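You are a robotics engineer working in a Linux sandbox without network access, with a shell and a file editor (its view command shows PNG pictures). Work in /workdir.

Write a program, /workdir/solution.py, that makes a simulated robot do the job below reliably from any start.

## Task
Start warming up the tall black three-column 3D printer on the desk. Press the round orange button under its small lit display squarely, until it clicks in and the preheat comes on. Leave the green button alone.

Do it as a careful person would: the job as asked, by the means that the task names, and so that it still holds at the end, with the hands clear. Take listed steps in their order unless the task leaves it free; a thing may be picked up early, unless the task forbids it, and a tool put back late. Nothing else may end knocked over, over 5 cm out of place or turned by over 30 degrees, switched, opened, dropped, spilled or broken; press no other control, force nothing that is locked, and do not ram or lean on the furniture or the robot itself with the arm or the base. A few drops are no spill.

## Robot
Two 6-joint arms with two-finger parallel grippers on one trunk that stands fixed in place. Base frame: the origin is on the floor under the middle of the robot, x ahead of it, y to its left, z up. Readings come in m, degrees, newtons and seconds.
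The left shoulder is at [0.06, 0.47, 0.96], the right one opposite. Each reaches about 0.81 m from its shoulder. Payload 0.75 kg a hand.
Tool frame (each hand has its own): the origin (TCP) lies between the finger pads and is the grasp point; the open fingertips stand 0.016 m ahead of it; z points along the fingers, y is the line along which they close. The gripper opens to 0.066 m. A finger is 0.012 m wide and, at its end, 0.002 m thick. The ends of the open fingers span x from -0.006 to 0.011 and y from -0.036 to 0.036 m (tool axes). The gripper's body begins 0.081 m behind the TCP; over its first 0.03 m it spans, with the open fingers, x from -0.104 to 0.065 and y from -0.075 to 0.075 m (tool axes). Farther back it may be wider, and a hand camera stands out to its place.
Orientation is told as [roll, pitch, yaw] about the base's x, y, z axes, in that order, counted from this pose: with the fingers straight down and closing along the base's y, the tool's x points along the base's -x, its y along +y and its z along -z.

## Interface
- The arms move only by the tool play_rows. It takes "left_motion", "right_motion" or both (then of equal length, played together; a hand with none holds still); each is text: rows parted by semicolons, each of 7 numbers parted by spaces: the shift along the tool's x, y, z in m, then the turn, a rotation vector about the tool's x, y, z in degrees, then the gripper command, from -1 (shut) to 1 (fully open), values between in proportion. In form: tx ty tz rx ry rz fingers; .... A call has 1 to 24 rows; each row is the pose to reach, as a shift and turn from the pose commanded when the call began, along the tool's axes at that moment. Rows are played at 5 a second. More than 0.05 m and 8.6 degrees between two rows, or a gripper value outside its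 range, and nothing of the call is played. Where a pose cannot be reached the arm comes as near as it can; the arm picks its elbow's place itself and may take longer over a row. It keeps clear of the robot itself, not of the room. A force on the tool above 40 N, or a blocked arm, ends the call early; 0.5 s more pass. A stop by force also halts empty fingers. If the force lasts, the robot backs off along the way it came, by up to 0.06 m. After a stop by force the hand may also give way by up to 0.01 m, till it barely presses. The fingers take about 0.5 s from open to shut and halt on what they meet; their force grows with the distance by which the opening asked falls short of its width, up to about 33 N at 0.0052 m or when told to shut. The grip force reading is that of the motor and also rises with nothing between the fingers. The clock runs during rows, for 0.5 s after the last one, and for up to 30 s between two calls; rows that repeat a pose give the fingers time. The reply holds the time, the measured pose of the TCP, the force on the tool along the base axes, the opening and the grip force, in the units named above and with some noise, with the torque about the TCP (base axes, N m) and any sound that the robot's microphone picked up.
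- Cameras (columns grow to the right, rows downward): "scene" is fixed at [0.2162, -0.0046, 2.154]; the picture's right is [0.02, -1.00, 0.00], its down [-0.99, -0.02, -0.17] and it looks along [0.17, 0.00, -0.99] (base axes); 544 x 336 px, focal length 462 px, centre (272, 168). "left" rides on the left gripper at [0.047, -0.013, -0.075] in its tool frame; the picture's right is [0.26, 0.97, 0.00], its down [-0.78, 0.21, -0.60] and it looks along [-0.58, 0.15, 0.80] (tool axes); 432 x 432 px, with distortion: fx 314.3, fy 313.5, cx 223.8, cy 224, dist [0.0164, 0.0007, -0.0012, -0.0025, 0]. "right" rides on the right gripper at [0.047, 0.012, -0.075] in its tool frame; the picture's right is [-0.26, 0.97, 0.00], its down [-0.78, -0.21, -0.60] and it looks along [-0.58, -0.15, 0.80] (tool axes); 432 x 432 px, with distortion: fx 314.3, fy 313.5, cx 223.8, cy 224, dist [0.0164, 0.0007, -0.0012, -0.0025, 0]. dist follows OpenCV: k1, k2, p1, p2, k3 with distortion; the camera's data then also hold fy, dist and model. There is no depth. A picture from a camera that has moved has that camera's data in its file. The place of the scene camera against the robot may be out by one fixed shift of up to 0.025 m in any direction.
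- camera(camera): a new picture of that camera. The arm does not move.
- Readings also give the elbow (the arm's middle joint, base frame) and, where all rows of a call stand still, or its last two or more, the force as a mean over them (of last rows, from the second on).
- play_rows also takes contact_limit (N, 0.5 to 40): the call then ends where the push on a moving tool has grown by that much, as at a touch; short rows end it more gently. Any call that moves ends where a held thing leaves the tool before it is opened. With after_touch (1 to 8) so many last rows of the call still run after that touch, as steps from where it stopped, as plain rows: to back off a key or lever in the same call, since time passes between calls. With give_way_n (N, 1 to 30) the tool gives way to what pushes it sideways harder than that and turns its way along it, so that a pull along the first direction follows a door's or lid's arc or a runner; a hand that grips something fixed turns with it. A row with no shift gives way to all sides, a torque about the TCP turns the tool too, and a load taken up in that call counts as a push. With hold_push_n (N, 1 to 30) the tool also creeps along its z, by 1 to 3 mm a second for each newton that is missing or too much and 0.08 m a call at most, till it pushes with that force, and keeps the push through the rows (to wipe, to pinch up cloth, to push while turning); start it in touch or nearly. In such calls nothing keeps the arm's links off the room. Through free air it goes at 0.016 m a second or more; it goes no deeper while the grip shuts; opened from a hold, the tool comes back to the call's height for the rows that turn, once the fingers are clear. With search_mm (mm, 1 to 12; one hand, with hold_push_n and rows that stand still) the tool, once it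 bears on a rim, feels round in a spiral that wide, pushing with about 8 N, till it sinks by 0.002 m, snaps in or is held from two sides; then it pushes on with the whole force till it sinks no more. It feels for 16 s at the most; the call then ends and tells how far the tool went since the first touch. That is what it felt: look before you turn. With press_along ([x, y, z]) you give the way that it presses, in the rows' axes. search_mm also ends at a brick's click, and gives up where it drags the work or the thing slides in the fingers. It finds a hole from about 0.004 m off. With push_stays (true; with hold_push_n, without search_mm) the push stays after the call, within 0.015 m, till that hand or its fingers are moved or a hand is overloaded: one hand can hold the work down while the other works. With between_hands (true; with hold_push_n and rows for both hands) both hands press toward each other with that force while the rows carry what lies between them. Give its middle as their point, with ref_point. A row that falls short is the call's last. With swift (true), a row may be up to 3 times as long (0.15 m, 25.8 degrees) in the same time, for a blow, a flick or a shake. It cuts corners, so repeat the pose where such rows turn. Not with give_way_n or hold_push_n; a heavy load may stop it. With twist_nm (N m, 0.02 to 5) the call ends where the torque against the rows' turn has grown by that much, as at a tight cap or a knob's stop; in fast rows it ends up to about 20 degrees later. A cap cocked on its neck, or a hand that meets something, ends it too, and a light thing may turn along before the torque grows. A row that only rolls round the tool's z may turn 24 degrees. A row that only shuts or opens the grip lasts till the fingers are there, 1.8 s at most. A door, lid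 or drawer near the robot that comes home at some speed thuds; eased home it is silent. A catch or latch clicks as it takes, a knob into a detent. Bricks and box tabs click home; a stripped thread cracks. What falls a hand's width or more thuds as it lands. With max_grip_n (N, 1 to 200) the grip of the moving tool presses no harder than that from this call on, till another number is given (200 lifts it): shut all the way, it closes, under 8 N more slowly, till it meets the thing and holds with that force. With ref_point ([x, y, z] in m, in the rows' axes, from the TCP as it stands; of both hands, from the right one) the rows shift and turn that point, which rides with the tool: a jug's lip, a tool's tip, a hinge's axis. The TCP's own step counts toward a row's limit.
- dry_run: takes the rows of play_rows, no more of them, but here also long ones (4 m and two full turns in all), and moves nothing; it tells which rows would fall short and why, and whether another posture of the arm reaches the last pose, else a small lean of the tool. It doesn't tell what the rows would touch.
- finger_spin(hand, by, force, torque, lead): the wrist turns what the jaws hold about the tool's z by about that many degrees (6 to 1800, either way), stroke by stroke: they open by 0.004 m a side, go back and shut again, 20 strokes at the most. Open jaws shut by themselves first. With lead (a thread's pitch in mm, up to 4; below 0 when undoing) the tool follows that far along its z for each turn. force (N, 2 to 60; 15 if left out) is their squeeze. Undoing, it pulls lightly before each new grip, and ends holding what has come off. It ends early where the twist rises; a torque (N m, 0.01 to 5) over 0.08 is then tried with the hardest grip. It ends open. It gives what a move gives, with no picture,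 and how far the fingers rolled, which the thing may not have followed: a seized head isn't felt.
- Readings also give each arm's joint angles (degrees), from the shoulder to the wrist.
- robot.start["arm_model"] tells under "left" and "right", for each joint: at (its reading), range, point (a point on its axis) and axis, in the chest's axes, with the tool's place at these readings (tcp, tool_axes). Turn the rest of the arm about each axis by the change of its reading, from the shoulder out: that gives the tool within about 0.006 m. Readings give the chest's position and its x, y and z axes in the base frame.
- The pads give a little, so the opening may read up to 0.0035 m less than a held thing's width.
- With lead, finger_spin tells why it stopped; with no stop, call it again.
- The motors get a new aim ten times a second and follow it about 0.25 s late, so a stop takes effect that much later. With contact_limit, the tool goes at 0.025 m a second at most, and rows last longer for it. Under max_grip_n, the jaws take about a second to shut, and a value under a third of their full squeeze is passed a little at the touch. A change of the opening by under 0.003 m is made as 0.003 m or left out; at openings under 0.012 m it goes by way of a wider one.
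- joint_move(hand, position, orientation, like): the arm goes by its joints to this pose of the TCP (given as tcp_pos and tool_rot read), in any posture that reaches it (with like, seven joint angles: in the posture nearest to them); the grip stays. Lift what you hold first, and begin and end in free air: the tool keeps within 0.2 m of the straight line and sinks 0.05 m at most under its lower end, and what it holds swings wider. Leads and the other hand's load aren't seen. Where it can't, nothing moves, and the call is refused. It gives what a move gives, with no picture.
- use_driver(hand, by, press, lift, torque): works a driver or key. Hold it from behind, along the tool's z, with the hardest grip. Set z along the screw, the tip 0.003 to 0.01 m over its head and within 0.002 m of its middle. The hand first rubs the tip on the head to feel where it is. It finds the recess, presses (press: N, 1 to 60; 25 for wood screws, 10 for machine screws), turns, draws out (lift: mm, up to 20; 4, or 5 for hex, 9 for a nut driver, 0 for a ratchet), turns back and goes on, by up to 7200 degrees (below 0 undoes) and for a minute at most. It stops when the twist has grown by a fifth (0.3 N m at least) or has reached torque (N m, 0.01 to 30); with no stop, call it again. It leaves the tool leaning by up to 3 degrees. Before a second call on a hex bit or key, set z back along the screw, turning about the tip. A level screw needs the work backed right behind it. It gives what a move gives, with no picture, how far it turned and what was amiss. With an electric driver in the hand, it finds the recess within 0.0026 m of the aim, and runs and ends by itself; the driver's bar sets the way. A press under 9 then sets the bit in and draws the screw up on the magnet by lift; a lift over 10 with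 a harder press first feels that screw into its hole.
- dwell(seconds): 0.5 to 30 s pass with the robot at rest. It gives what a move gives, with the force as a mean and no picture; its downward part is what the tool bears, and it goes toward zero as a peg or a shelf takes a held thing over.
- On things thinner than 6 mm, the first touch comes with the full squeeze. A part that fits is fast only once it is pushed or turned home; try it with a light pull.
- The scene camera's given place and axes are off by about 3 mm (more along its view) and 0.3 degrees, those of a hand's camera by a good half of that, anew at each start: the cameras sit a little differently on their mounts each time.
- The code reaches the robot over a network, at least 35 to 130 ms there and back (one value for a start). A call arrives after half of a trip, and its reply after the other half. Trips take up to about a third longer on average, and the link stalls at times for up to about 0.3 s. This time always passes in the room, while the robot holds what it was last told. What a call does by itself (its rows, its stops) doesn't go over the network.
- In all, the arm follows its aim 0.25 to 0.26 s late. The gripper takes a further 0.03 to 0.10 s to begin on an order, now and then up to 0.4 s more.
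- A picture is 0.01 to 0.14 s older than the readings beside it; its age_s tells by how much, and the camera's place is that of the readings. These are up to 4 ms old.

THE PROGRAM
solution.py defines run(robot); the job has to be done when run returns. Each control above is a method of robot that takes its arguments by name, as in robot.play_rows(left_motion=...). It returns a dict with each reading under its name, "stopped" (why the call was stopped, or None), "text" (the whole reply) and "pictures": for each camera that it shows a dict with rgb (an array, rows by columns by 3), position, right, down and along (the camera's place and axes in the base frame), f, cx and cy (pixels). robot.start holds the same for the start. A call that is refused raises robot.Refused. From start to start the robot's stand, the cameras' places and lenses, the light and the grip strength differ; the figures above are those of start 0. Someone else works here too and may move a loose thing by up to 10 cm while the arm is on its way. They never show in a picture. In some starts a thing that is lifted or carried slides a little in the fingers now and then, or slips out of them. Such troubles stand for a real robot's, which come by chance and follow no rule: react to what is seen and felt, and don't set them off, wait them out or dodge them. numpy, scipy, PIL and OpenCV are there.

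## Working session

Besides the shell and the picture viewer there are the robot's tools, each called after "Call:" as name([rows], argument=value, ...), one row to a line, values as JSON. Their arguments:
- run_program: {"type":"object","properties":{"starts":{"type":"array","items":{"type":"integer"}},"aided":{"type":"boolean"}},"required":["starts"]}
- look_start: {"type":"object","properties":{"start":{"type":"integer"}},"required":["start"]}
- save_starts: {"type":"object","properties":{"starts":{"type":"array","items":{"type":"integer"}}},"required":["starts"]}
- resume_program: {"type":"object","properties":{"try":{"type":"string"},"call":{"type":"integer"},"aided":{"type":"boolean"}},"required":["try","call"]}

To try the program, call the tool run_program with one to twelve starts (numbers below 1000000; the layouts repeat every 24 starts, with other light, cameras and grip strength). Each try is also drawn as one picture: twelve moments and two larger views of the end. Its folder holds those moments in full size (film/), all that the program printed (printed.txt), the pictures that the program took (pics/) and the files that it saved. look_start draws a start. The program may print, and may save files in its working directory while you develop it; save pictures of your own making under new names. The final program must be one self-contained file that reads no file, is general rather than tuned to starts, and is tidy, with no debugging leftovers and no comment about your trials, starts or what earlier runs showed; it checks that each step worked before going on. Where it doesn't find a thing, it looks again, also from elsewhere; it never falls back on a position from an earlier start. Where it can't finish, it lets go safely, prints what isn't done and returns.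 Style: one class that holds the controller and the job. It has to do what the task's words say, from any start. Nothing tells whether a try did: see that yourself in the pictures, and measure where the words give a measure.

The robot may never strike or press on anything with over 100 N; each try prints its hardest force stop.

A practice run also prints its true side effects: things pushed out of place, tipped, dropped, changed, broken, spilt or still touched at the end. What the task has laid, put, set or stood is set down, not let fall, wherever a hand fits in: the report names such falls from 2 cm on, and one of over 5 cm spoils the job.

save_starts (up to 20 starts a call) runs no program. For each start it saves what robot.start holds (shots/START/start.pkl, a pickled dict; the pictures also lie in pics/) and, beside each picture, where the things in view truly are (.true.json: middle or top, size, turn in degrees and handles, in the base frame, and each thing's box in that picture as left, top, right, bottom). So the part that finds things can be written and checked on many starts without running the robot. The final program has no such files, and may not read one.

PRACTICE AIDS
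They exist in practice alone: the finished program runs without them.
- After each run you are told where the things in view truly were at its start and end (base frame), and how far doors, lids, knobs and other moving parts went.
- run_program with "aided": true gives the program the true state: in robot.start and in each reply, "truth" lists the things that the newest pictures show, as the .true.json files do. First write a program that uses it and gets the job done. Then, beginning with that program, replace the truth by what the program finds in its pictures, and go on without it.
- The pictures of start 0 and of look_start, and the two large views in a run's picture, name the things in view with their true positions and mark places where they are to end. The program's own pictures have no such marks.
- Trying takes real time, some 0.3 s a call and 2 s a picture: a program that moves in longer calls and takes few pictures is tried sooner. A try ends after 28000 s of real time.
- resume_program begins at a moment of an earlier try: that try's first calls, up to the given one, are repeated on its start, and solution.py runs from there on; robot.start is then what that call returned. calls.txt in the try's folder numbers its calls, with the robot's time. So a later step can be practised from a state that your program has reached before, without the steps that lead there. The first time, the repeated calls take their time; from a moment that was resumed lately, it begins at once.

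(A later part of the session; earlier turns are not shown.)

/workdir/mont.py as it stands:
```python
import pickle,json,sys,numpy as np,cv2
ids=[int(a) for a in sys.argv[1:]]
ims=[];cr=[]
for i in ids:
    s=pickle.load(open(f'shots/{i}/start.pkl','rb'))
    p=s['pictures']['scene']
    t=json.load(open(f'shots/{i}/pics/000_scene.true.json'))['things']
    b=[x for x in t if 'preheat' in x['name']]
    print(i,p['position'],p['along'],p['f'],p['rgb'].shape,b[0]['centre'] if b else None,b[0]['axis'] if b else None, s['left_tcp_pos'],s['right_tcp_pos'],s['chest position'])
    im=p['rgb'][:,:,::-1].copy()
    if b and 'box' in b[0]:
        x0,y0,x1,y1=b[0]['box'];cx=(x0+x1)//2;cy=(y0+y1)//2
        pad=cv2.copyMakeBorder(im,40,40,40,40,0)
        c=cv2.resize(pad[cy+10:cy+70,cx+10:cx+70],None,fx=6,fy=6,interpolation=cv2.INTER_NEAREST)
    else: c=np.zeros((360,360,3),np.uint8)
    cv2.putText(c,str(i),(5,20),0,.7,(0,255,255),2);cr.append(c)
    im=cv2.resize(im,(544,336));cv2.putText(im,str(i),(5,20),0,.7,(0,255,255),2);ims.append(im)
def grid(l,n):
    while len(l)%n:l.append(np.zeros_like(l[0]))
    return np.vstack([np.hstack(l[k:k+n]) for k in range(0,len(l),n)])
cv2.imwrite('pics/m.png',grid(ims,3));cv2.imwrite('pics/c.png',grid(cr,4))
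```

View /workdir/pics/s.png

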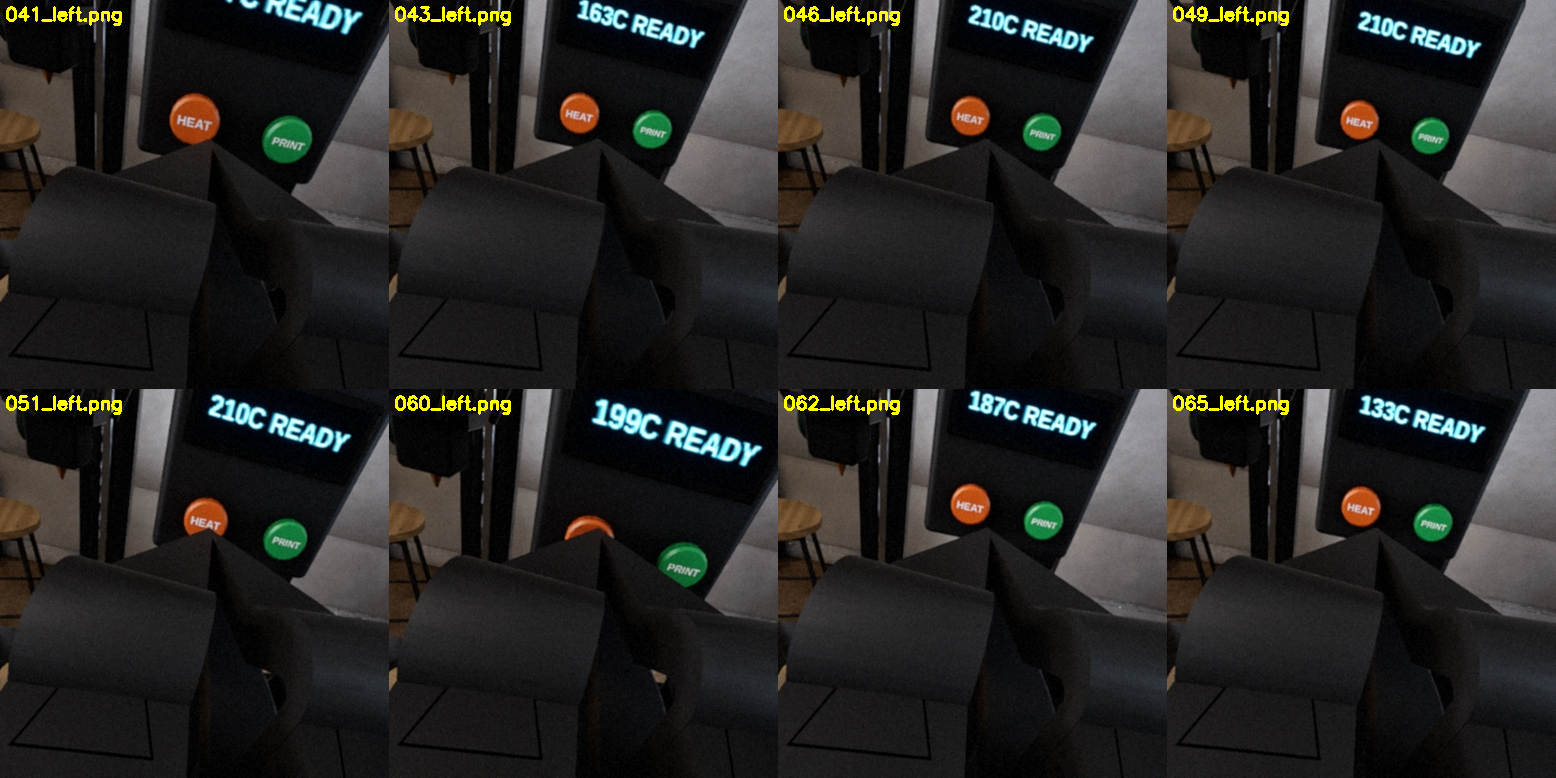

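```bash
cd /workdir; cat > solution.py <<'E'
import numpy as np, pickle, cv2
from scipy.spatial.transform import Rotation as Rot
R0=np.diag([-1.,1,-1])
def rot(rpy): return Rot.from_euler('xyz',rpy,degrees=True).as_matrix()@R0
def run(robot):
    log=[]
    s=robot.start
    b=np.array([t for t in s['truth'] if 'preheat' in t['name']][0]['handles'][0])
    P=np.array(s['left_tcp_pos']);R=rot(s['left_tool_rot'])
    def go(P1,R1,g,pic=True):
        nonlocal P,R
        d=R.T@(P1-P); w=Rot.from_matrix(R.T@R1).as_rotvec(degrees=True)
        n=max(2,int(np.ceil(max(np.linalg.norm(d)/.035,np.linalg.norm(w)/8))))
        r=robot.play_rows(left_motion='; '.join(' '.join('%.5f'%v for v in [*(d*min(k,n)/n),*(w*min(k,n)/n),g]) for k in range(1,n+3))); P,R=P1,R1
        if pic:
            log.append((b,P,R,g,r,robot.camera(camera='left')['pictures']['left']))
            pickle.dump(log,open('log.pkl','wb'))
    RF=rot([0,-90,0]); RU=RF@np.diag([-1.,-1,1]); RH=RF@Rot.from_euler('z',90,degrees=True).as_matrix()
    def yaw(a,p=0): return Rot.from_euler('yz',[p,a],degrees=True).as_matrix()@RU
    go(b+[-.18,0,.08],RH,1,False)
    go(b+[-.18,0,.08],RU,1)
    go(b+[-.08,.08,.06],yaw(-35),1)
    go(b+[-.06,.0,.07],RU,1)
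    go(b+[-.10,-.06,.05],yaw(15),1)
    go(b+[-.10,-.0,-.03],yaw(0,-25),1)
    go(b+[-.16,0,.03],RU,-1)
    go(b+[-.11,0,.01],RU,-1)
    go(b+[-.075,0,.005],RU,-1)
    go(b+[-.05,0,.005],RU,-1)
    go(b+[-.035,0,.005],RU,-1)
E
```

```text
(no output)
```

Call:
run_program(starts=[1,2,3,4], aided=true)

```text
start 1: the program ran to its end; ended at 24 s after 21 calls; force stops 0; side effects: none; picture: runs/007_start1/film.png
truly, at the start (base frame, m): delta printer preheat button middle [0.481, 0.048, 1.132], slid to -0.0 (shut 0.0, open 0.003); bed printer print head middle [0.572, -0.552, 0.957], slid to 0.0 (shut 0.0, open 0.22); bed printer gantry middle [0.604, -0.635, 0.965], slid to 0.0 (shut 0.0, open 0.1); bed printer left levelling wheel middle [0.432, -0.59, 0.774], turned to 120.0 degrees (shut 0.0, open 240.0); bed printer power switch middle [0.448, -0.495, 0.742], turned to -24.0 degrees (shut -24.0, open 24.0); delta printer middle [0.659, 0.16, 1.166], turned -180.0 degrees
truly, at the end (base frame, m): delta printer preheat button middle [0.481, 0.048, 1.132], slid to -0.0 (shut 0.0, open 0.003); delta printer print button middle [0.481, 0.012, 1.132], slid to -0.0 (shut 0.0, open 0.003); delta printer middle [0.659, 0.16, 1.166], turned -180.0 degrees; delta printer print head middle [0.626, 0.168, 1.236], slid to 0.0001 (shut 0.0, open 0.297); bed printer print head middle [0.572, -0.552, 0.957], slid to 0.0 (shut 0.0, open 0.22); bed printer gantry middle [0.604, -0.635, 0.965], slid to 0.0 (shut 0.0, open 0.1); bed printer left levelling wheel middle [0.432, -0.59, 0.774], turned to 120.0 degrees (shut 0.0, open 240.0); portable monitor middle [0.443, -0.224, 0.817], turned -119.0 degrees; bed printer power switch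 middle [0.448, -0.495, 0.742], turned to -24.0 degrees (shut -24.0, open 24.0)
truly, parts that move: delta printer preheat button slides from 0 (shut) to 3 (open) mm: -0 at the start, -0 to -0 on the way, -0 at the end; bed printer print head slides from 0 (shut) to 220 (open) mm: 0 at the start, 0 to 0 on the way, 0 at the end; bed printer gantry slides from 0 (shut) to 100 (open) mm: 0 at the start, 0 to 0 on the way, 0 at the end; bed printer left levelling wheel turns from 0 (shut) to 240 (open) degrees: 120 at the start, 120 to 120 on the way, 120 at the end; bed printer power switch turns from -24 (shut) to 24 (open) degrees: -24 at the start, -24 to -24 on the way, -24 at the end; delta printer print button slides from 0 (shut) to 3 (open) mm: -0 at the start, -0 to -0 on the way, -0 at the end; delta printer print head slides from 0 (shut) to 297 (open) mm: 0.1 at the start, 0.1 to 0.1 on the way, 0.1 at the end; delta printer power switch turns from -24 (shut) to 24 (open) degrees: 24 at the start, 24 to 24 on the way, 24 at the end

start 2: the program ran to its end; ended at 23 s after 21 calls; force stops 0; side effects: none; picture: runs/007_start2/film.png
truly, at the start (base frame, m): delta printer preheat button middle [0.481, -0.002, 1.132], slid to -0.0 (shut 0.0, open 0.003); bed printer print head middle [0.572, -0.602, 0.957], slid to 0.0 (shut 0.0, open 0.22); bed printer gantry middle [0.604, -0.685, 0.965], slid to 0.0 (shut 0.0, open 0.1); portable monitor middle [0.443, -0.274, 0.817], turned -119.0 degrees; bed printer left levelling wheel middle [0.432, -0.64, 0.774], turned to 120.0 degrees (shut 0.0, open 240.0); bed printer power switch middle [0.448, -0.545, 0.742], turned to -24.0 degrees (shut -24.0, open 24.0)
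truly, at the end (base frame, m): delta printer preheat button middle [0.481, -0.002, 1.132], slid to -0.0 (shut 0.0, open 0.003); delta printer print button middle [0.481, -0.038, 1.132], slid to -0.0 (shut 0.0, open 0.003); delta printer middle [0.659, 0.11, 1.166], turned -180.0 degrees; delta printer print head middle [0.626, 0.118, 1.236], slid to 0.0001 (shut 0.0, open 0.297); bed printer print head middle [0.572, -0.602, 0.957], slid to 0.0 (shut 0.0, open 0.22); delta printer power switch middle [0.49, 0.164, 0.755], turned to 24.0 degrees (shut -24.0, open 24.0); bed printer gantry middle [0.604, -0.685, 0.965], slid to 0.0 (shut 0.0, open 0.1); portable monitor middle [0.443, -0.274, 0.817], turned -119.0 degrees; bed printer left levelling wheel middle [0.432, -0.64, 0.774], turned to 120.0 degrees (shut 0.0, open 240.0); bed printer power switch middle [0.448, -0.545, 0.742], turned to -24.0 degrees (shut -24.0, open 24.0)
truly, parts that move: delta printer preheat button slides from 0 (shut) to 3 (open) mm: -0 at the start, -0 to -0 on the way, -0 at the end; bed printer print head slides from 0 (shut) to 220 (open) mm: 0 at the start, 0 to 0 on the way, 0 at the end; bed printer gantry slides from 0 (shut) to 100 (open) mm: 0 at the start, 0 to 0 on the way, 0 at the end; bed printer left levelling wheel turns from 0 (shut) to 240 (open) degrees: 120 at the start, 120 to 120 on the way, 120 at the end; bed printer power switch turns from -24 (shut) to 24 (open) degrees: -24 at the start, -24 to -24 on the way, -24 at the end; delta printer print button slides from 0 (shut) to 3 (open) mm: -0 at the start, -0 to -0 on the way, -0 at the end; delta printer print head slides from 0 (shut) to 297 (open) mm: 0.1 at the start, 0.1 to 0.1 on the way, 0.1 at the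 end; delta printer power switch turns from -24 (shut) to 24 (open) degrees: 24 at the start, 24 to 24 on the way, 24 at the end

start 3: the program ran to its end; ended at 22 s after 21 calls; force stops 0; side effects: none; picture: runs/007_start3/film.png
truly, at the start (base frame, m): delta printer preheat button middle [0.531, -0.002, 1.132], slid to -0.0 (shut 0.0, open 0.003); bed printer print head middle [0.622, -0.602, 0.957], slid to 0.0 (shut 0.0, open 0.22); portable monitor middle [0.493, -0.274, 0.817], turned -119.0 degrees
truly, at the end (base frame, m): delta printer preheat button middle [0.531, -0.002, 1.132], slid to -0.0 (shut 0.0, open 0.003); delta printer print button middle [0.531, -0.038, 1.132], slid to -0.0 (shut 0.0, open 0.003); delta printer middle [0.709, 0.11, 1.166], turned -180.0 degrees; delta printer print head middle [0.676, 0.118, 1.236], slid to 0.0001 (shut 0.0, open 0.297); bed printer print head middle [0.622, -0.602, 0.957], slid to 0.0 (shut 0.0, open 0.22); delta printer power switch middle [0.54, 0.164, 0.755], turned to 24.0 degrees (shut -24.0, open 24.0); portable monitor middle [0.493, -0.274, 0.817], turned -119.0 degrees
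truly, parts that move: delta printer preheat button slides from 0 (shut) to 3 (open) mm: -0 at the start, -0 to -0 on the way, -0 at the end; bed printer print head slides from 0 (shut) to 220 (open) mm: 0 at the start, 0 to 0 on the way, 0 at the end; delta printer print button slides from 0 (shut) to 3 (open) mm: -0 at the start, -0 to -0 on the way, -0 at the end; delta printer print head slides from 0 (shut) to 297 (open) mm: 0.1 at the start, 0.1 to 0.1 on the way, 0.1 at the end; delta printer power switch turns from -24 (shut) to 24 (open) degrees: 24 at the start, 24 to 24 on the way, 24 at the end

start 4: the program ran to its end; ended at 24 s after 21 calls; force stops 0; side effects: none; picture: runs/007_start4/film.png
truly, at the start (base frame, m): delta printer preheat button middle [0.481, 0.048, 1.132], slid to -0.0 (shut 0.0, open 0.003); bed printer print head middle [0.572, -0.552, 0.957], slid to 0.0 (shut 0.0, open 0.22); bed printer gantry middle [0.604, -0.635, 0.965], slid to 0.0 (shut 0.0, open 0.1); bed printer left levelling wheel middle [0.432, -0.59, 0.774], turned to 120.0 degrees (shut 0.0, open 240.0); bed printer power switch middle [0.448, -0.495, 0.742], turned to -24.0 degrees (shut -24.0, open 24.0); delta printer middle [0.659, 0.16, 1.166], turned -180.0 degrees; portable monitor middle [0.443, -0.224, 0.817], turned -119.0 degrees; delta printer print head middle [0.626, 0.168, 1.236], slid to 0.0001 (shut 0.0, open 0.297)
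truly, at the end (base frame, m): delta printer preheat button middle [0.481, 0.048, 1.132], slid to -0.0 (shut 0.0, open 0.003); delta printer print button middle [0.481, 0.012, 1.132], slid to -0.0 (shut 0.0, open 0.003); delta printer middle [0.659, 0.16, 1.166], turned -180.0 degrees; delta printer print head middle [0.626, 0.168, 1.236], slid to 0.0001 (shut 0.0, open 0.297); bed printer print head middle [0.572, -0.552, 0.957], slid to 0.0 (shut 0.0, open 0.22); bed printer gantry middle [0.604, -0.635, 0.965], slid to 0.0 (shut 0.0, open 0.1); delta printer power switch middle [0.49, 0.214, 0.755], turned to 24.0 degrees (shut -24.0, open 24.0); portable monitor middle [0.443, -0.224, 0.817], turned -119.0 degrees; bed printer left levelling wheel middle [0.432, -0.59, 0.774], turned to 120.0 degrees (shut 0.0, open 240.0); bed printer power switch middle [0.448, -0.495, 0.742], turned to -24.0 degrees (shut -24.0, open 24.0)
truly, parts that move: delta printer preheat button slides from 0 (shut) to 3 (open) mm: -0 at the start, -0 to -0 on the way, -0 at the end; bed printer print head slides from 0 (shut) to 220 (open) mm: 0 at the start, 0 to 0 on the way, 0 at the end; bed printer gantry slides from 0 (shut) to 100 (open) mm: 0 at the start, 0 to 0 on the way, 0 at the end; bed printer left levelling wheel turns from 0 (shut) to 240 (open) degrees: 120 at the start, 120 to 120 on the way, 120 at the end; bed printer power switch turns from -24 (shut) to 24 (open) degrees: -24 at the start, -24 to -24 on the way, -24 at the end; delta printer print head slides from 0 (shut) to 297 (open) mm: 0.1 at the start, 0.1 to 0.1 on the way, 0.1 at the end; delta printer print button slides from 0 (shut) to 3 (open) mm: -0 at the start, -0 to -0 on the way, -0 at the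 end; delta printer power switch turns from -24 (shut) to 24 (open) degrees: 24 at the start, 24 to 24 on the way, 24 at the end
```

```bash
cd /workdir; ls runs; python3 - <<'E'
import pickle,cv2,numpy as np
rows=[]
for s in (1,2,3,4):
    L=pickle.load(open(f'runs/007_start{s}/log.pkl','rb'))
    rows.append(np.hstack([cv2.resize(L[k][5]['rgb'][:,:,::-1],(300,300),interpolation=cv2.INTER_AREA) for k in (0,1,3,5,7,9)]))
cv2.imwrite('pics/s.png',np.vstack(rows))
E
```

```text
002_start1
003_start0
004_start0
005_start0
006_start0
007_start1
007_start2
007_start3
007_start4
```

View /workdir/pics/s.png

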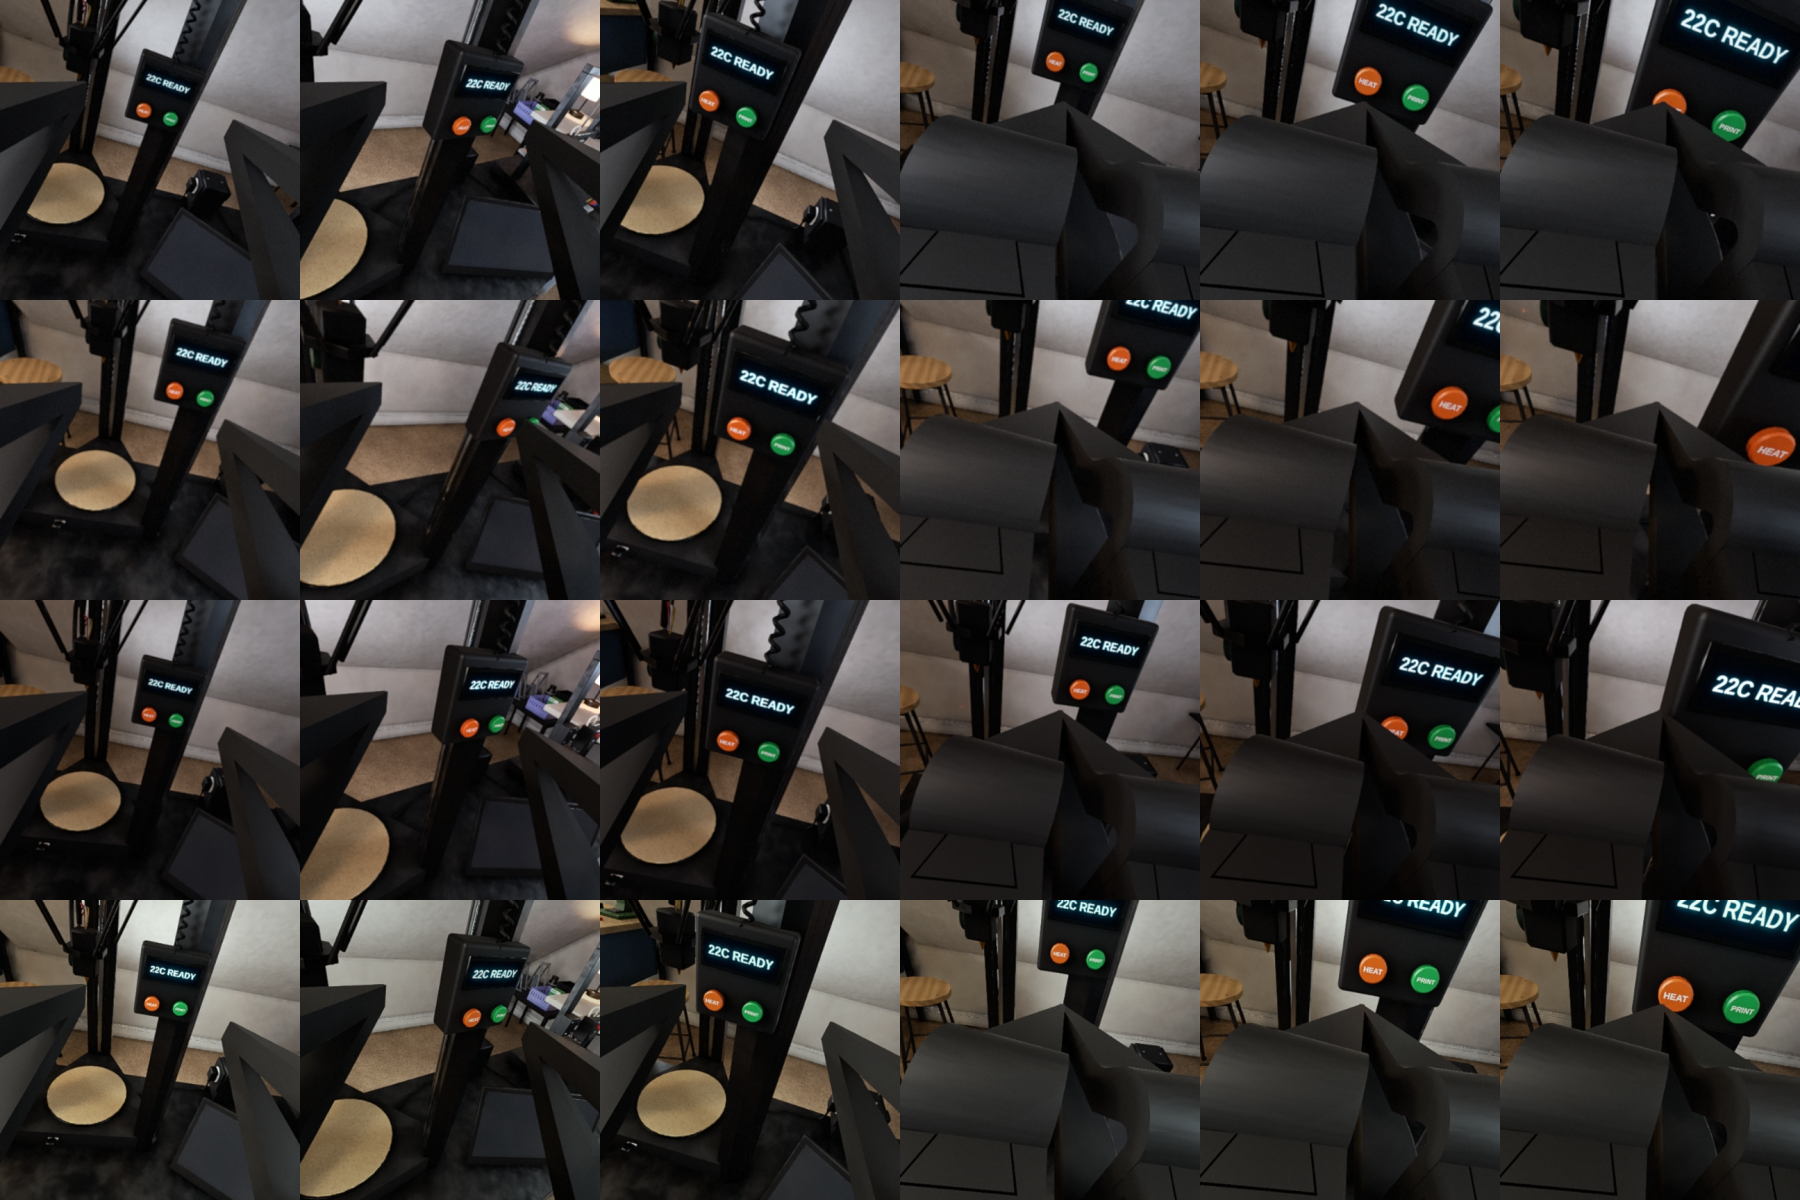

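```bash
cd /workdir; cat > feat.py <<'E'
import cv2,numpy as np
def K(p): return np.array([[p['f'],0,p['cx']],[0,p.get('fy',p['f']),p['cy']],[0,0,1]])
def und(p,uv): return cv2.undistortPoints(np.array(uv,float).reshape(-1,1,2),K(p),np.array(p.get('dist',np.zeros(5)),float)).reshape(-1,2)
def axes(p): return np.array([p['right'],p['down'],p['along']]).T
def blob(m):
    cs,_=cv2.findContours(m.astype(np.uint8),cv2.RETR_EXTERNAL,cv2.CHAIN_APPROX_NONE)
    if not cs: return None
    c=max(cs,key=cv2.contourArea);h=cv2.convexHull(c)
    if len(c)<12: return None
    (x,y),(a,b),_=cv2.fitEllipse(c)
    return np.array([x,y]),(a,b),cv2.contourArea(c)/(np.pi*a*b/4),cv2.contourArea(c)/cv2.contourArea(h)
def feats(p):
    im=cv2.GaussianBlur(p['rgb'].astype(np.float32),(0,0),.7);r,g,b=im[...,0],im[...,1],im[...,2]
    o=blob((r>60)&(r>1.7*g)&(r>3*b));gr=blob((g>45)&(g>2*r)&(g>1.3*b))
    cy=((b>40)&(b>1.6*r)&(g>1.4*r)&(b>.95*g)).astype(np.uint8)
    n,lab,st,_=cv2.connectedComponentsWithStats(cv2.dilate(cy,np.ones((9,9),np.uint8)))
    if n<2: return o,gr,None
    k=1+st[1:,4].argmax(); reg=cv2.morphologyEx((lab==k).astype(np.uint8),cv2.MORPH_CLOSE,np.ones((9,9),np.uint8))>0
    m=reg&(g>.65*np.percentile(g[reg],97))
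    ys,xs=np.nonzero(m)
    if ys.min()<2 or xs.max()>429: return o,gr,None
    return o,gr,np.c_[xs,ys]
E
cat > ba.py <<'E'
import pickle,numpy as np,cv2
from feat import *
from scipy.optimize import least_squares
from scipy.spatial.transform import Rotation as Rot
np.set_printoptions(precision=2,suppress=True,linewidth=160)
V=[]
for s in (1,2,3,4):
    for k,(b,P,R,gq,r,p) in enumerate(pickle.load(open(f'runs/007_start{s}/log.pkl','rb'))):
        o,g,t=feats(p)
        ok=o and g and t is not None and min(o[3],g[3])>.94 and min(o[1][0]/o[1][1],g[1][0]/g[1][1])>.72
        print(s,k,o and (np.round(o[1],1),round(o[3],2)),g and (np.round(g[1],1),round(g[3],2)),None if t is None else len(t),ok)
        if ok: V.append(dict(s=s,k=k,b=b,p=p,o=und(p,[o[0]])[0],g=und(p,[g[0]])[0],t=und(p,t),r=r))
def onplane(C,A,n,x):
    d=np.c_[n,np.ones(len(n))]@A.T
    return C+d*((x-C[0])/d[:,:1])
def pose(v,q): return v['p']['position']-v['b']+q[3:]*1e-3,Rot.from_rotvec(q[:3],degrees=True).as_matrix()@axes(v['p'])
def tm(v,C,A,x):
    d=np.c_[v['t'],np.ones(len(v['t']))]@A.T
    Q=C+d*((x-C[0])/d[:,:1]); w=((x-C[0])/d[:,0])**2/d[:,0]; w=w/w.sum()
    m=w@Q[:,1:];D=Q[:,1:]-m;S=(D*w[:,None]).T@D
    return np.array([m[0],m[1],np.sqrt(S[0,0]),S[0,1]/np.sqrt(S[0,0]),np.sqrt(S[1,1])])*1e3,Q
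def res(z):
    out=[]
    for i,v in enumerate(V):
        q=z[6+6*i:12+6*i];C,A=pose(v,q)
        B=onplane(C,A,np.array([v['o'],v['g']]),.002)[:,1:]*1e3-[[0,0],[-36,0]]
        out+=[B.ravel()/.15,(tm(v,C,A,z[0]*1e-3)[0][:4]-z[1:5])/.15,q[:3]/4,q[3:]/25]
        if i and V[i-1]['s']==v['s']: out.append((q[:3]-z[6*i:3+6*i])/1.5)
    return np.concatenate(out)
z=np.r_[5,-18,40,17,0,0,np.zeros(6*len(V))]
f=least_squares(res,z,loss='soft_l1');z=f.x;print(z[:6],np.sqrt(np.mean(f.fun**2)))
for i,v in enumerate(V):
    q=z[6+6*i:12+6*i];C,A=pose(v,q);m,Q=tm(v,C,A,z[0]*1e-3)
    print(v['s'],v['k'],q,m,Q[:,1:].min(0)*1e3,Q[:,1:].max(0)*1e3)
E
python3 ba.py
```

```text
1 0 (array([21.3, 21.6]), 0.88) (array([20.4, 21.7]), 0.98) 386 False
1 1 (array([23. , 27.6]), 0.75) (array([19.8, 26.3]), 0.95) 446 False
1 2 (array([30.7, 33.8]), 0.95) (array([28. , 33.2]), 0.98) 710 True
1 3 (array([28.7, 30.4]), 0.91) (array([28.9, 29.9]), 0.92) 698 False
1 4 (array([31.6, 37.5]), 0.69) (array([33.5, 35.3]), 0.98) None False
1 5 (array([26.4, 28.9]), 0.9) (array([25.9, 28.2]), 0.98) 624 False
1 6 (array([32.2, 34.3]), 0.91) (array([30.7, 33.5]), 0.98) 869 False
1 7 (array([38.9, 41.3]), 0.97) (array([36.5, 40. ]), 0.98) 1243 True
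1 8 (array([41.9, 46.8]), 0.94) (array([40.7, 45.9]), 0.98) 1555 True
1 9 (array([29.8, 52.5]), 0.81) (array([43.1, 48.7]), 0.98) 1867 False
2 0 (array([24.2, 25.4]), 0.95) (array([23.1, 25.6]), 0.98) 532 True
2 1 (array([22. , 28.3]), 0.73) (array([ 7.3, 13. ]), 0.9) 474 False
2 2 (array([33. , 37.7]), 0.93) (array([14.7, 28.6]), 0.8) 859 False
2 3 (array([32.3, 36.1]), 0.98) (array([31.4, 35.7]), 0.98) 983 True
2 4 (array([45.7, 52.8]), 0.97) (array([ 2.3, 16. ]), 0.88) None False
2 5 (array([32.8, 35.8]), 0.96) (array([30. , 37.2]), 0.98) None False
2 6 (array([38.7, 44.2]), 0.99) (array([35. , 45.2]), 0.98) None False
2 7 (array([45.2, 54.2]), 0.99) (array([18. , 40.8]), 0.93) None False
2 8 (array([50.4, 63. ]), 0.97) None None None
2 9 (array([54. , 70.5]), 0.96) None None None
3 0 (array([20.5, 21.6]), 0.94) (array([19.9, 21.1]), 0.97) 352 False
3 1 (array([24. , 29.1]), 0.94) (array([18.7, 25.5]), 0.78) 453 False
3 2 (array([29.4, 32.7]), 0.94) (array([27.5, 32.1]), 0.96) 654 True
3 3 (array([29.1, 32.2]), 0.98) (array([28.5, 31.6]), 0.98) 666 True
3 4 (array([38.1, 40. ]), 0.98) (array([34.7, 37.3]), 0.99) 843 True
3 5 (array([28.4, 29.9]), 0.98) (array([25.9, 29.4]), 0.98) 626 True
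3 6 (array([32.9, 35.3]), 0.98) (array([29.2, 35. ]), 0.98) 873 True
3 7 (array([27.7, 36.9]), 0.71) (array([32.8, 41. ]), 0.98) 1073 False
3 8 (array([ 8.8, 21.2]), 0.82) (array([36.6, 47.5]), 0.98) None False
3 9 None (array([30.3, 48. ]), 0.77) None None
4 0 (array([21.8, 22.1]), 0.88) (array([21.4, 22.3]), 0.97) 366 False
4 1 (array([23.3, 28.3]), 0.95) (array([18.5, 26.4]), 0.8) 420 False
4 2 (array([30.6, 34.4]), 0.98) (array([29. , 33.8]), 0.97) 729 True
4 3 (array([28.5, 30.1]), 0.91) (array([29.3, 30.3]), 0.93) 675 False
4 4 (array([34. , 38.9]), 0.91) (array([34.7, 38.1]), 0.98) None False
4 5 (array([26.6, 29.8]), 0.88) (array([27. , 29.6]), 0.97) None False
4 6 (array([32.9, 36.1]), 0.89) (array([32.3, 36. ]), 0.99) None False
4 7 (array([40.7, 43.5]), 0.98) (array([38.5, 43.8]), 0.98) None False
4 8 (array([46.3, 48.5]), 0.97) (array([43.3, 49.6]), 0.99) None False
4 9 (array([50.5, 51.6]), 0.97) (array([46.2, 54.5]), 0.99) None False
[  6.16 -17.7   39.35  15.06  -0.11 213.35] 0.40619445135605703
1 2 [-4.96 -0.34  0.4   3.65  9.28 -7.28] [-17.71  39.36  15.03  -0.09   1.93] [-43.98  36.04] [ 7.97 42.71]
1 7 [-4.82 -0.2   0.65  4.61  8.4  -6.2 ] [-17.78  39.39  14.92  -0.15   1.97] [-43.77  36.04] [ 8.11 42.78]
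1 8 [-4.91 -1.    1.85  1.96  5.88 -7.28] [-17.61  39.33  15.2   -0.16   1.99] [-44.02  35.86] [ 8.17 42.66]
2 0 [  1.13   4.96   2.98  23.25  19.45 -20.38] [-17.69  39.29  15.05  -0.12   1.93] [-43.38  35.77] [ 8.22 42.69]
2 3 [-1.17  4.93  2.52 22.82 16.82 -6.57] [-17.73  39.34  15.1   -0.07   1.95] [-44.21  35.89] [ 8.01 42.73]
3 2 [ 0.86 -0.73  1.25  0.46  4.44 -0.05] [-17.71  39.36  15.1   -0.15   1.92] [-43.69  35.88] [ 7.87 42.7 ]
3 3 [ 1.31 -0.82  1.68 -1.12  2.54 -2.26] [-17.64  39.36  15.1   -0.1    1.91] [-43.95  36.08] [ 8.04 42.65]
3 4 [ 0.51 -1.18  1.6  -0.58  2.72  3.59] [-17.72  39.32  15.01  -0.06   1.95] [-43.66  35.99] [ 8.23 42.66]
3 5 [ 0.87 -1.07  0.75  3.04  5.27  1.33] [-17.72  39.36  14.99  -0.12   1.94] [-43.89  35.94] [ 8.1  42.69]
3 6 [ 0.83 -1.1   0.79  2.59  4.56  1.73] [-17.7   39.35  15.06  -0.12   1.95] [-43.82  35.91] [ 8.17 42.75]
4 2 [ 3.03  1.07  0.39  5.38  3.41 -7.56] [-17.69  39.35  15.12  -0.12   1.93] [-43.92  35.98] [ 7.95 42.64]
```

```bash
cd /workdir; python3 - <<'E'
import pickle,numpy as np
from scipy.spatial.transform import Rotation as Rot
np.set_printoptions(precision=1,suppress=True,linewidth=160)
R0=np.diag([-1.,1,-1])
for s in (1,2,3,4):
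    for k,(b,P,R,g,r,p) in enumerate(pickle.load(open(f'runs/007_start{s}/log.pkl','rb'))):
        Rm=Rot.from_euler('xyz',r['left_tool_rot'],degrees=True).as_matrix()@R0
        if k in(0,3,5,7,9): print(s,k,(np.array(r['left_tcp_pos'])-P)*1e3,Rot.from_matrix(Rm@R.T).as_rotvec(degrees=True),r.get('left_mean force'),Rm.T@(p['position']-r['left_tcp_pos'])*1e3,Rm.T@p['along']*100,p['f'],p['cx'],p['cy'])
E
```

```text
1 0 [-1.1 -0.6 -3.8] [ 0.6 -0.2  0.2] [-0.34, 10.21, -2.2] [ 46.6 -13.5 -75. ] [-57.6  15.4  80.3] 314.3 223.8 224.0
1 3 [ 0.3 -3.4 -4.6] [ 0.8 -0.1 -0.4] [-4.94, 24.62, -6.02] [ 46.7 -12.9 -74.9] [-57.6  15.5  80.3] 314.3 223.8 224.0
1 5 [ -0.5  -6.4 -18.6] [ 2.5 -0.2 -0. ] [0.2, -3.82, -6.38] [ 46.5 -13.1 -74.7] [-57.6  15.4  80.3] 314.3 223.8 224.0
1 7 [-2.2  0.5 -4. ] [0.9 0.  0.2] [-5.97, 14.79, -1.47] [ 47.  -13.3 -75.3] [-57.6  15.4  80.3] 314.3 223.8 224.0
1 9 [-1.8  0.2 -3.5] [0.6 0.1 0.1] [-8.03, 15.33, -1.98] [ 46.5 -13.3 -75.3] [-57.6  15.3  80.3] 314.3 223.8 224.0
2 0 [-0.5 -4.2 -6.7] [ 0.9 -0.2  0.1] [0.16, 0.96, -0.07] [ 46.9 -12.6 -74.5] [-57.6  15.3  80.3] 314.3 223.8 224.0
2 3 [15.7 21.8  5.3] [ 0.8 -0.3 -5.2] None [ 47.8 -13.2 -74.6] [-57.6  15.5  80.3] 314.3 223.8 224.0
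2 5 [ 21.4  20.6 -13.6] [ 3.1  0.1 -4.7] [-0.38, -0.12, -8.39] [ 47.  -12.6 -74.8] [-57.6  15.3  80.3] 314.3 223.8 224.0
2 7 [17.6 19.   3. ] [ 0.7  0.1 -4.9] [-8.0, 17.54, -2.75] [ 47.1 -12.7 -74.8] [-57.6  15.3  80.3] 314.3 223.8 224.0
2 9 [16.9 15.6  2. ] [ 0.7  0.  -4.9] [-10.01, 18.4, -3.36] [ 46.8 -12.4 -74.6] [-57.6  15.4  80.3] 314.3 223.8 224.0
3 0 [-0.3 -3.1 -6.2] [ 1.  -0.   0.1] [-0.47, 1.28, 0.64] [ 46.9 -12.3 -75.1] [-57.7  15.2  80.3] 314.3 223.8 224.0
3 3 [22.5 30.5  5.3] [ 1.  -0.2 -8. ] None [ 46.6 -12.  -75. ] [-57.7  15.2  80.3] 314.3 223.8 224.0
3 5 [ 34.8  35.3 -13.1] [ 2.7  0.7 -7.9] [-0.34, 0.42, -8.61] [ 46.7 -12.4 -75. ] [-57.7  15.2  80.3] 314.3 223.8 224.0
3 7 [28.1 29.2  7.7] [ 0.5  0.2 -8.1] [-10.24, 16.51, -3.28] [ 46.7 -12.3 -74.8] [-57.7  15.2  80.2] 314.3 223.8 224.0
3 9 [28.8 22.2  5.8] [ 0.6  0.  -8.1] [-12.69, 18.09, -3.57] [ 47.1 -12.5 -74.9] [-57.7  15.3  80.3] 314.3 223.8 224.0
4 0 [-0.8 -1.2 -4. ] [ 0.7 -0.2  0.1] [-0.63, 11.8, -2.73] [ 46.9 -12.2 -76.5] [-57.7  15.1  80.2] 314.3 223.8 224.0
4 3 [ 0.4 -2.3 -4.9] [ 0.7 -0.  -0.2] [-4.89, 24.06, -6.46] [ 46.3 -12.7 -76.4] [-57.7  15.2  80.3] 314.3 223.8 224.0
4 5 [  0.1  -5.5 -18.2] [ 2.6 -0.2 -0. ] [-0.37, 0.62, -7.78] [ 47.9 -12.3 -76.1] [-57.9  15.2  80.1] 314.3 223.8 224.0
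4 7 [-2.3  0.4 -4.5] [ 1.1  0.1 -0. ] [-5.86, 14.29, -1.96] [ 46.6 -12.3 -76.5] [-57.7  15.2  80.3] 314.3 223.8 224.0
4 9 [-2.2 -0.1 -4.1] [0.8 0.2 0.1] [-8.08, 14.97, -2.0] [ 46.8 -12.7 -76.1] [-57.7  15.2  80.2] 314.3 223.8 224.0
```

Call:
save_starts(starts=[12,13,14,15,16,17,18,19,20,21,22,23,25,49,73,97,121,145,169,193])

```text
shots/12: start.pkl, pics/000_scene.true.json, pics/000_right.true.json, pics/000_left.true.json
shots/13: start.pkl, pics/000_scene.true.json, pics/000_right.true.json, pics/000_left.true.json
shots/14: start.pkl, pics/000_scene.true.json, pics/000_right.true.json, pics/000_left.true.json
shots/15: start.pkl, pics/000_scene.true.json, pics/000_right.true.json, pics/000_left.true.json
shots/16: start.pkl, pics/000_scene.true.json, pics/000_right.true.json, pics/000_left.true.json
shots/17: start.pkl, pics/000_scene.true.json, pics/000_right.true.json, pics/000_left.true.json
shots/18: start.pkl, pics/000_scene.true.json, pics/000_right.true.json, pics/000_left.true.json
shots/19: start.pkl, pics/000_scene.true.json, pics/000_right.true.json, pics/000_left.true.json
shots/20: start.pkl, pics/000_scene.true.json, pics/000_right.true.json, pics/000_left.true.json
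shots/21: start.pkl, pics/000_scene.true.json, pics/000_right.true.json, pics/000_left.true.json
shots/22: start.pkl, pics/000_scene.true.json, pics/000_right.true.json, pics/000_left.true.json
shots/23: start.pkl, pics/000_scene.true.json, pics/000_right.true.json, pics/000_left.true.json
shots/25: start.pkl, pics/000_scene.true.json, pics/000_right.true.json, pics/000_left.true.json
shots/49: start.pkl, pics/000_scene.true.json, pics/000_right.true.json, pics/000_left.true.json
shots/73: start.pkl, pics/000_scene.true.json, pics/000_right.true.json, pics/000_left.true.json
shots/97: start.pkl, pics/000_scene.true.json, pics/000_right.true.json, pics/000_left.true.json
shots/121: start.pkl, pics/000_scene.true.json, pics/000_right.true.json, pics/000_left.true.json
shots/145: start.pkl, pics/000_scene.true.json, pics/000_right.true.json, pics/000_left.true.json
shots/169: start.pkl, pics/000_scene.true.json, pics/000_right.true.json, pics/000_left.true.json
shots/193: start.pkl, pics/000_scene.true.json, pics/000_right.true.json, pics/000_left.true.json
```

```bash
cd /workdir; python3 - <<'E'
import pickle,numpy as np
for s in (2,3):
    L=pickle.load(open(f'runs/007_start{s}/log.pkl','rb'))
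    for k in (2,3):
        r=L[k][4]; print(s,k,L[k][1],repr(r['stopped'])); print('   '+'\n   '.join(l for l in r['text'].split('\n') if not l.startswith(('right','chest'))))
E
python3 mont.py 12 13 14 15 16 17 18 19 20 21 22 23 25 49 73 97 121 145 169 193 | cut -c1-120
```

```text
2 2 [ 0.418 -0.002  1.202] None
   time_s: 11.6
   left_tcp_pos: [0.4188, -0.0017, 1.1987]
   left_tool_rot: [-92.4, 89.1, 87.5]
   left_wrist_force: [-7.1, 23.6, -7.6]
   left_mean force: [-6.39, 20.44, -6.39]
   left_torque: [0.02, -0.09, -0.16]
   left_finger_gap: 0.0659
   left_grasp_force: 0.0
   left_joint angles: [71.3, 29.0, 0.0, 60.1, -89.8, 71.3, -91.9]
   left_elbow: [0.123, 0.283, 1.1937]
   left joints allow a turn about the tool's z of: [80.0, -260.0]
2 3 [ 0.378 -0.062  1.182] None
   time_s: 13.0
   left_tcp_pos: [0.3937, -0.0402, 1.1873]
   left_tool_rot: [-125.0, 89.1, 64.8]
   left_wrist_force: [-3.6, 20.9, -4.0]
   left_torque: [0.0, -0.19, -0.28]
   left_finger_gap: 0.0659
   left_grasp_force: 0.0
   left_joint angles: [75.9, 53.2, 0.0, 18.6, -89.2, 85.7, -109.0]
   left_elbow: [0.1271, 0.202, 1.0919]
   left hand out of reach, approached as far as the arm can: row 3 (row 3: the arm is stretched; short by 0.027 m and 5.0 degrees)
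   left joints allow a turn about the tool's z of: [60.0, -290.0]
3 2 [ 0.468 -0.002  1.202] None
   time_s: 11.5
   left_tcp_pos: [0.4692, -0.0041, 1.1969]
   left_tool_rot: [-100.6, 89.1, 79.3]
   left_wrist_force: [-9.0, 24.5, -8.4]
   left_mean force: [-8.95, 21.64, -6.6]
   left_torque: [0.01, -0.17, -0.34]
   left_finger_gap: 0.066
   left_grasp_force: 0.0
   left_joint angles: [66.2, 34.4, 0.0, 51.3, -88.3, 66.1, -95.5]
   left_elbow: [0.148, 0.2699, 1.174]
   left joints allow a turn about the tool's z of: [80.0, -270.0]
3 3 [ 0.428 -0.062  1.182] None
   time_s: 12.7
   left_tcp_pos: [0.4505, -0.0315, 1.1873]
   left_tool_rot: [-111.1, 89.0, 75.9]
   left_wrist_force: [-8.5, 23.9, -6.2]
   left_torque: [0.04, -0.23, -0.31]
   left_finger_gap: 0.066
   left_grasp_force: 0.0
   left_joint angles: [69.9, 51.9, 0.0, 21.2, -86.5, 77.3, -108.3]
   left_elbow: [0.154, 0.2139, 1.0979]
   left hand out of reach, approached as far as the arm can: row 2 (row 2: the arm is stretched; short by 0.016 m and 3.0 degrees)
   left joints allow a turn about the tool's z of: [60.0, -290.0]
12 [ 0.0803 -0.0369  2.1179] [ 0.2472  0.1904 -0.9501] 461.6 (336, 544, 3) [0.531, -0.002, 1.132] [1.0, 0.0, 0.0] [0.300
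13 [0.0133 0.0027 2.1052] [ 0.3578 -0.0029 -0.9338] 461.6 (336, 544, 3) [0.481, 0.048, 1.132] [1.0, 0.0, 0.0] [0.3003, 0
14 [ 0.0317 -0.0125  2.1118] [ 0.3349  0.0116 -0.9422] 461.6 (336, 544, 3) [0.481, -0.002, 1.132] [1.0, 0.0, 0.0] [0.300
15 [-0.0244  0.0509  2.0876] [ 0.4054 -0.0476 -0.9129] 461.6 (336, 544, 3) [0.481, -0.002, 1.132] [1.0, 0.0, 0.0] [0.300
16 [ 0.0853 -0.1046  2.1227] [ 0.2318  0.2498 -0.9401] 461.6 (336, 544, 3) [0.481, -0.002, 1.132] [1.0, 0.0, 0.0] [0.300
17 [-1.0000e-04 -1.4660e-01  2.0884e+00] [ 0.3348  0.1326 -0.9329] 461.6 (336, 544, 3) [0.481, -0.002, 1.132] [1.0, 0.0,
18 [ 0.1878 -0.0205  2.1496] [ 0.1452  0.0227 -0.9891] 461.6 (336, 544, 3) [0.481, -0.002, 1.132] [1.0, 0.0, 0.0] [0.300
19 [0.1531 0.0716 2.1447] [ 0.1879 -0.0875 -0.9783] 461.6 (336, 544, 3) [0.481, -0.002, 1.132] [1.0, 0.0, 0.0] [0.3005, 
20 [-0.0344 -0.0281  2.0875] [ 0.4146  0.0262 -0.9096] 461.6 (336, 544, 3) [0.481, -0.002, 1.132] [1.0, 0.0, 0.0] [0.300
21 [ 0.0101 -0.0496  2.1033] [ 0.3623  0.049  -0.9308] 461.6 (336, 544, 3) [0.481, -0.002, 1.132] [1.0, 0.0, 0.0] [0.300
22 [0.1634 0.0688 2.1472] [ 0.1754 -0.0839 -0.9809] 461.6 (336, 544, 3) [0.481, -0.002, 1.132] [1.0, 0.0, 0.0] [0.3001, 
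23 [ 0.0769 -0.0212  2.1245] [ 0.2179  0.1728 -0.9605] 461.6 (336, 544, 3) [0.481, -0.002, 1.132] [1.0, 0.0, 0.0] [0.300
25 [0.3573 0.6127 1.9242] [-0.0437 -0.7055 -0.7074] 461.6 (336, 544, 3) [0.481, 0.048, 1.132] [1.0, 0.0, 0.0] [0.3005, 0
49 [0.0303 0.0247 2.1123] [ 0.3347 -0.0249 -0.942 ] 461.6 (336, 544, 3) [0.481, 0.048, 1.132] [1.0, 0.0, 0.0] [0.3004, 0
73 [0.1264 0.0663 2.138 ] [ 0.2208 -0.0393 -0.9745] 461.6 (336, 544, 3) [0.481, 0.048, 1.132] [1.0, 0.0, 0.0] [0.3005, 0
97 [ 0.0938 -0.0288  2.1323] [ 0.2052  0.1995 -0.9582] 461.6 (336, 544, 3) [0.481, 0.048, 1.132] [1.0, 0.0, 0.0] [0.3005
121 [0.0908 0.1187 2.1233] [ 0.2652 -0.1041 -0.9586] 461.6 (336, 544, 3) [0.481, 0.048, 1.132] [1.0, 0.0, 0.0] [0.3004, 
145 [ 0.0959 -0.0211  2.133 ] [ 0.2014  0.1921 -0.9605] 461.6 (336, 544, 3) [0.481, 0.048, 1.132] [1.0, 0.0, 0.0] [0.300
169 [-0.0138  0.0263  2.0954] [ 0.3885 -0.0263 -0.9211] 461.6 (336, 544, 3) [0.481, 0.048, 1.132] [1.0, 0.0, 0.0] [0.300
193 [0.0279 0.0897 2.107 ] [ 0.3192 -0.0843 -0.9439] 461.6 (336, 544, 3) [0.481, 0.048, 1.132] [1.0, 0.0, 0.0] [0.3003, 
```

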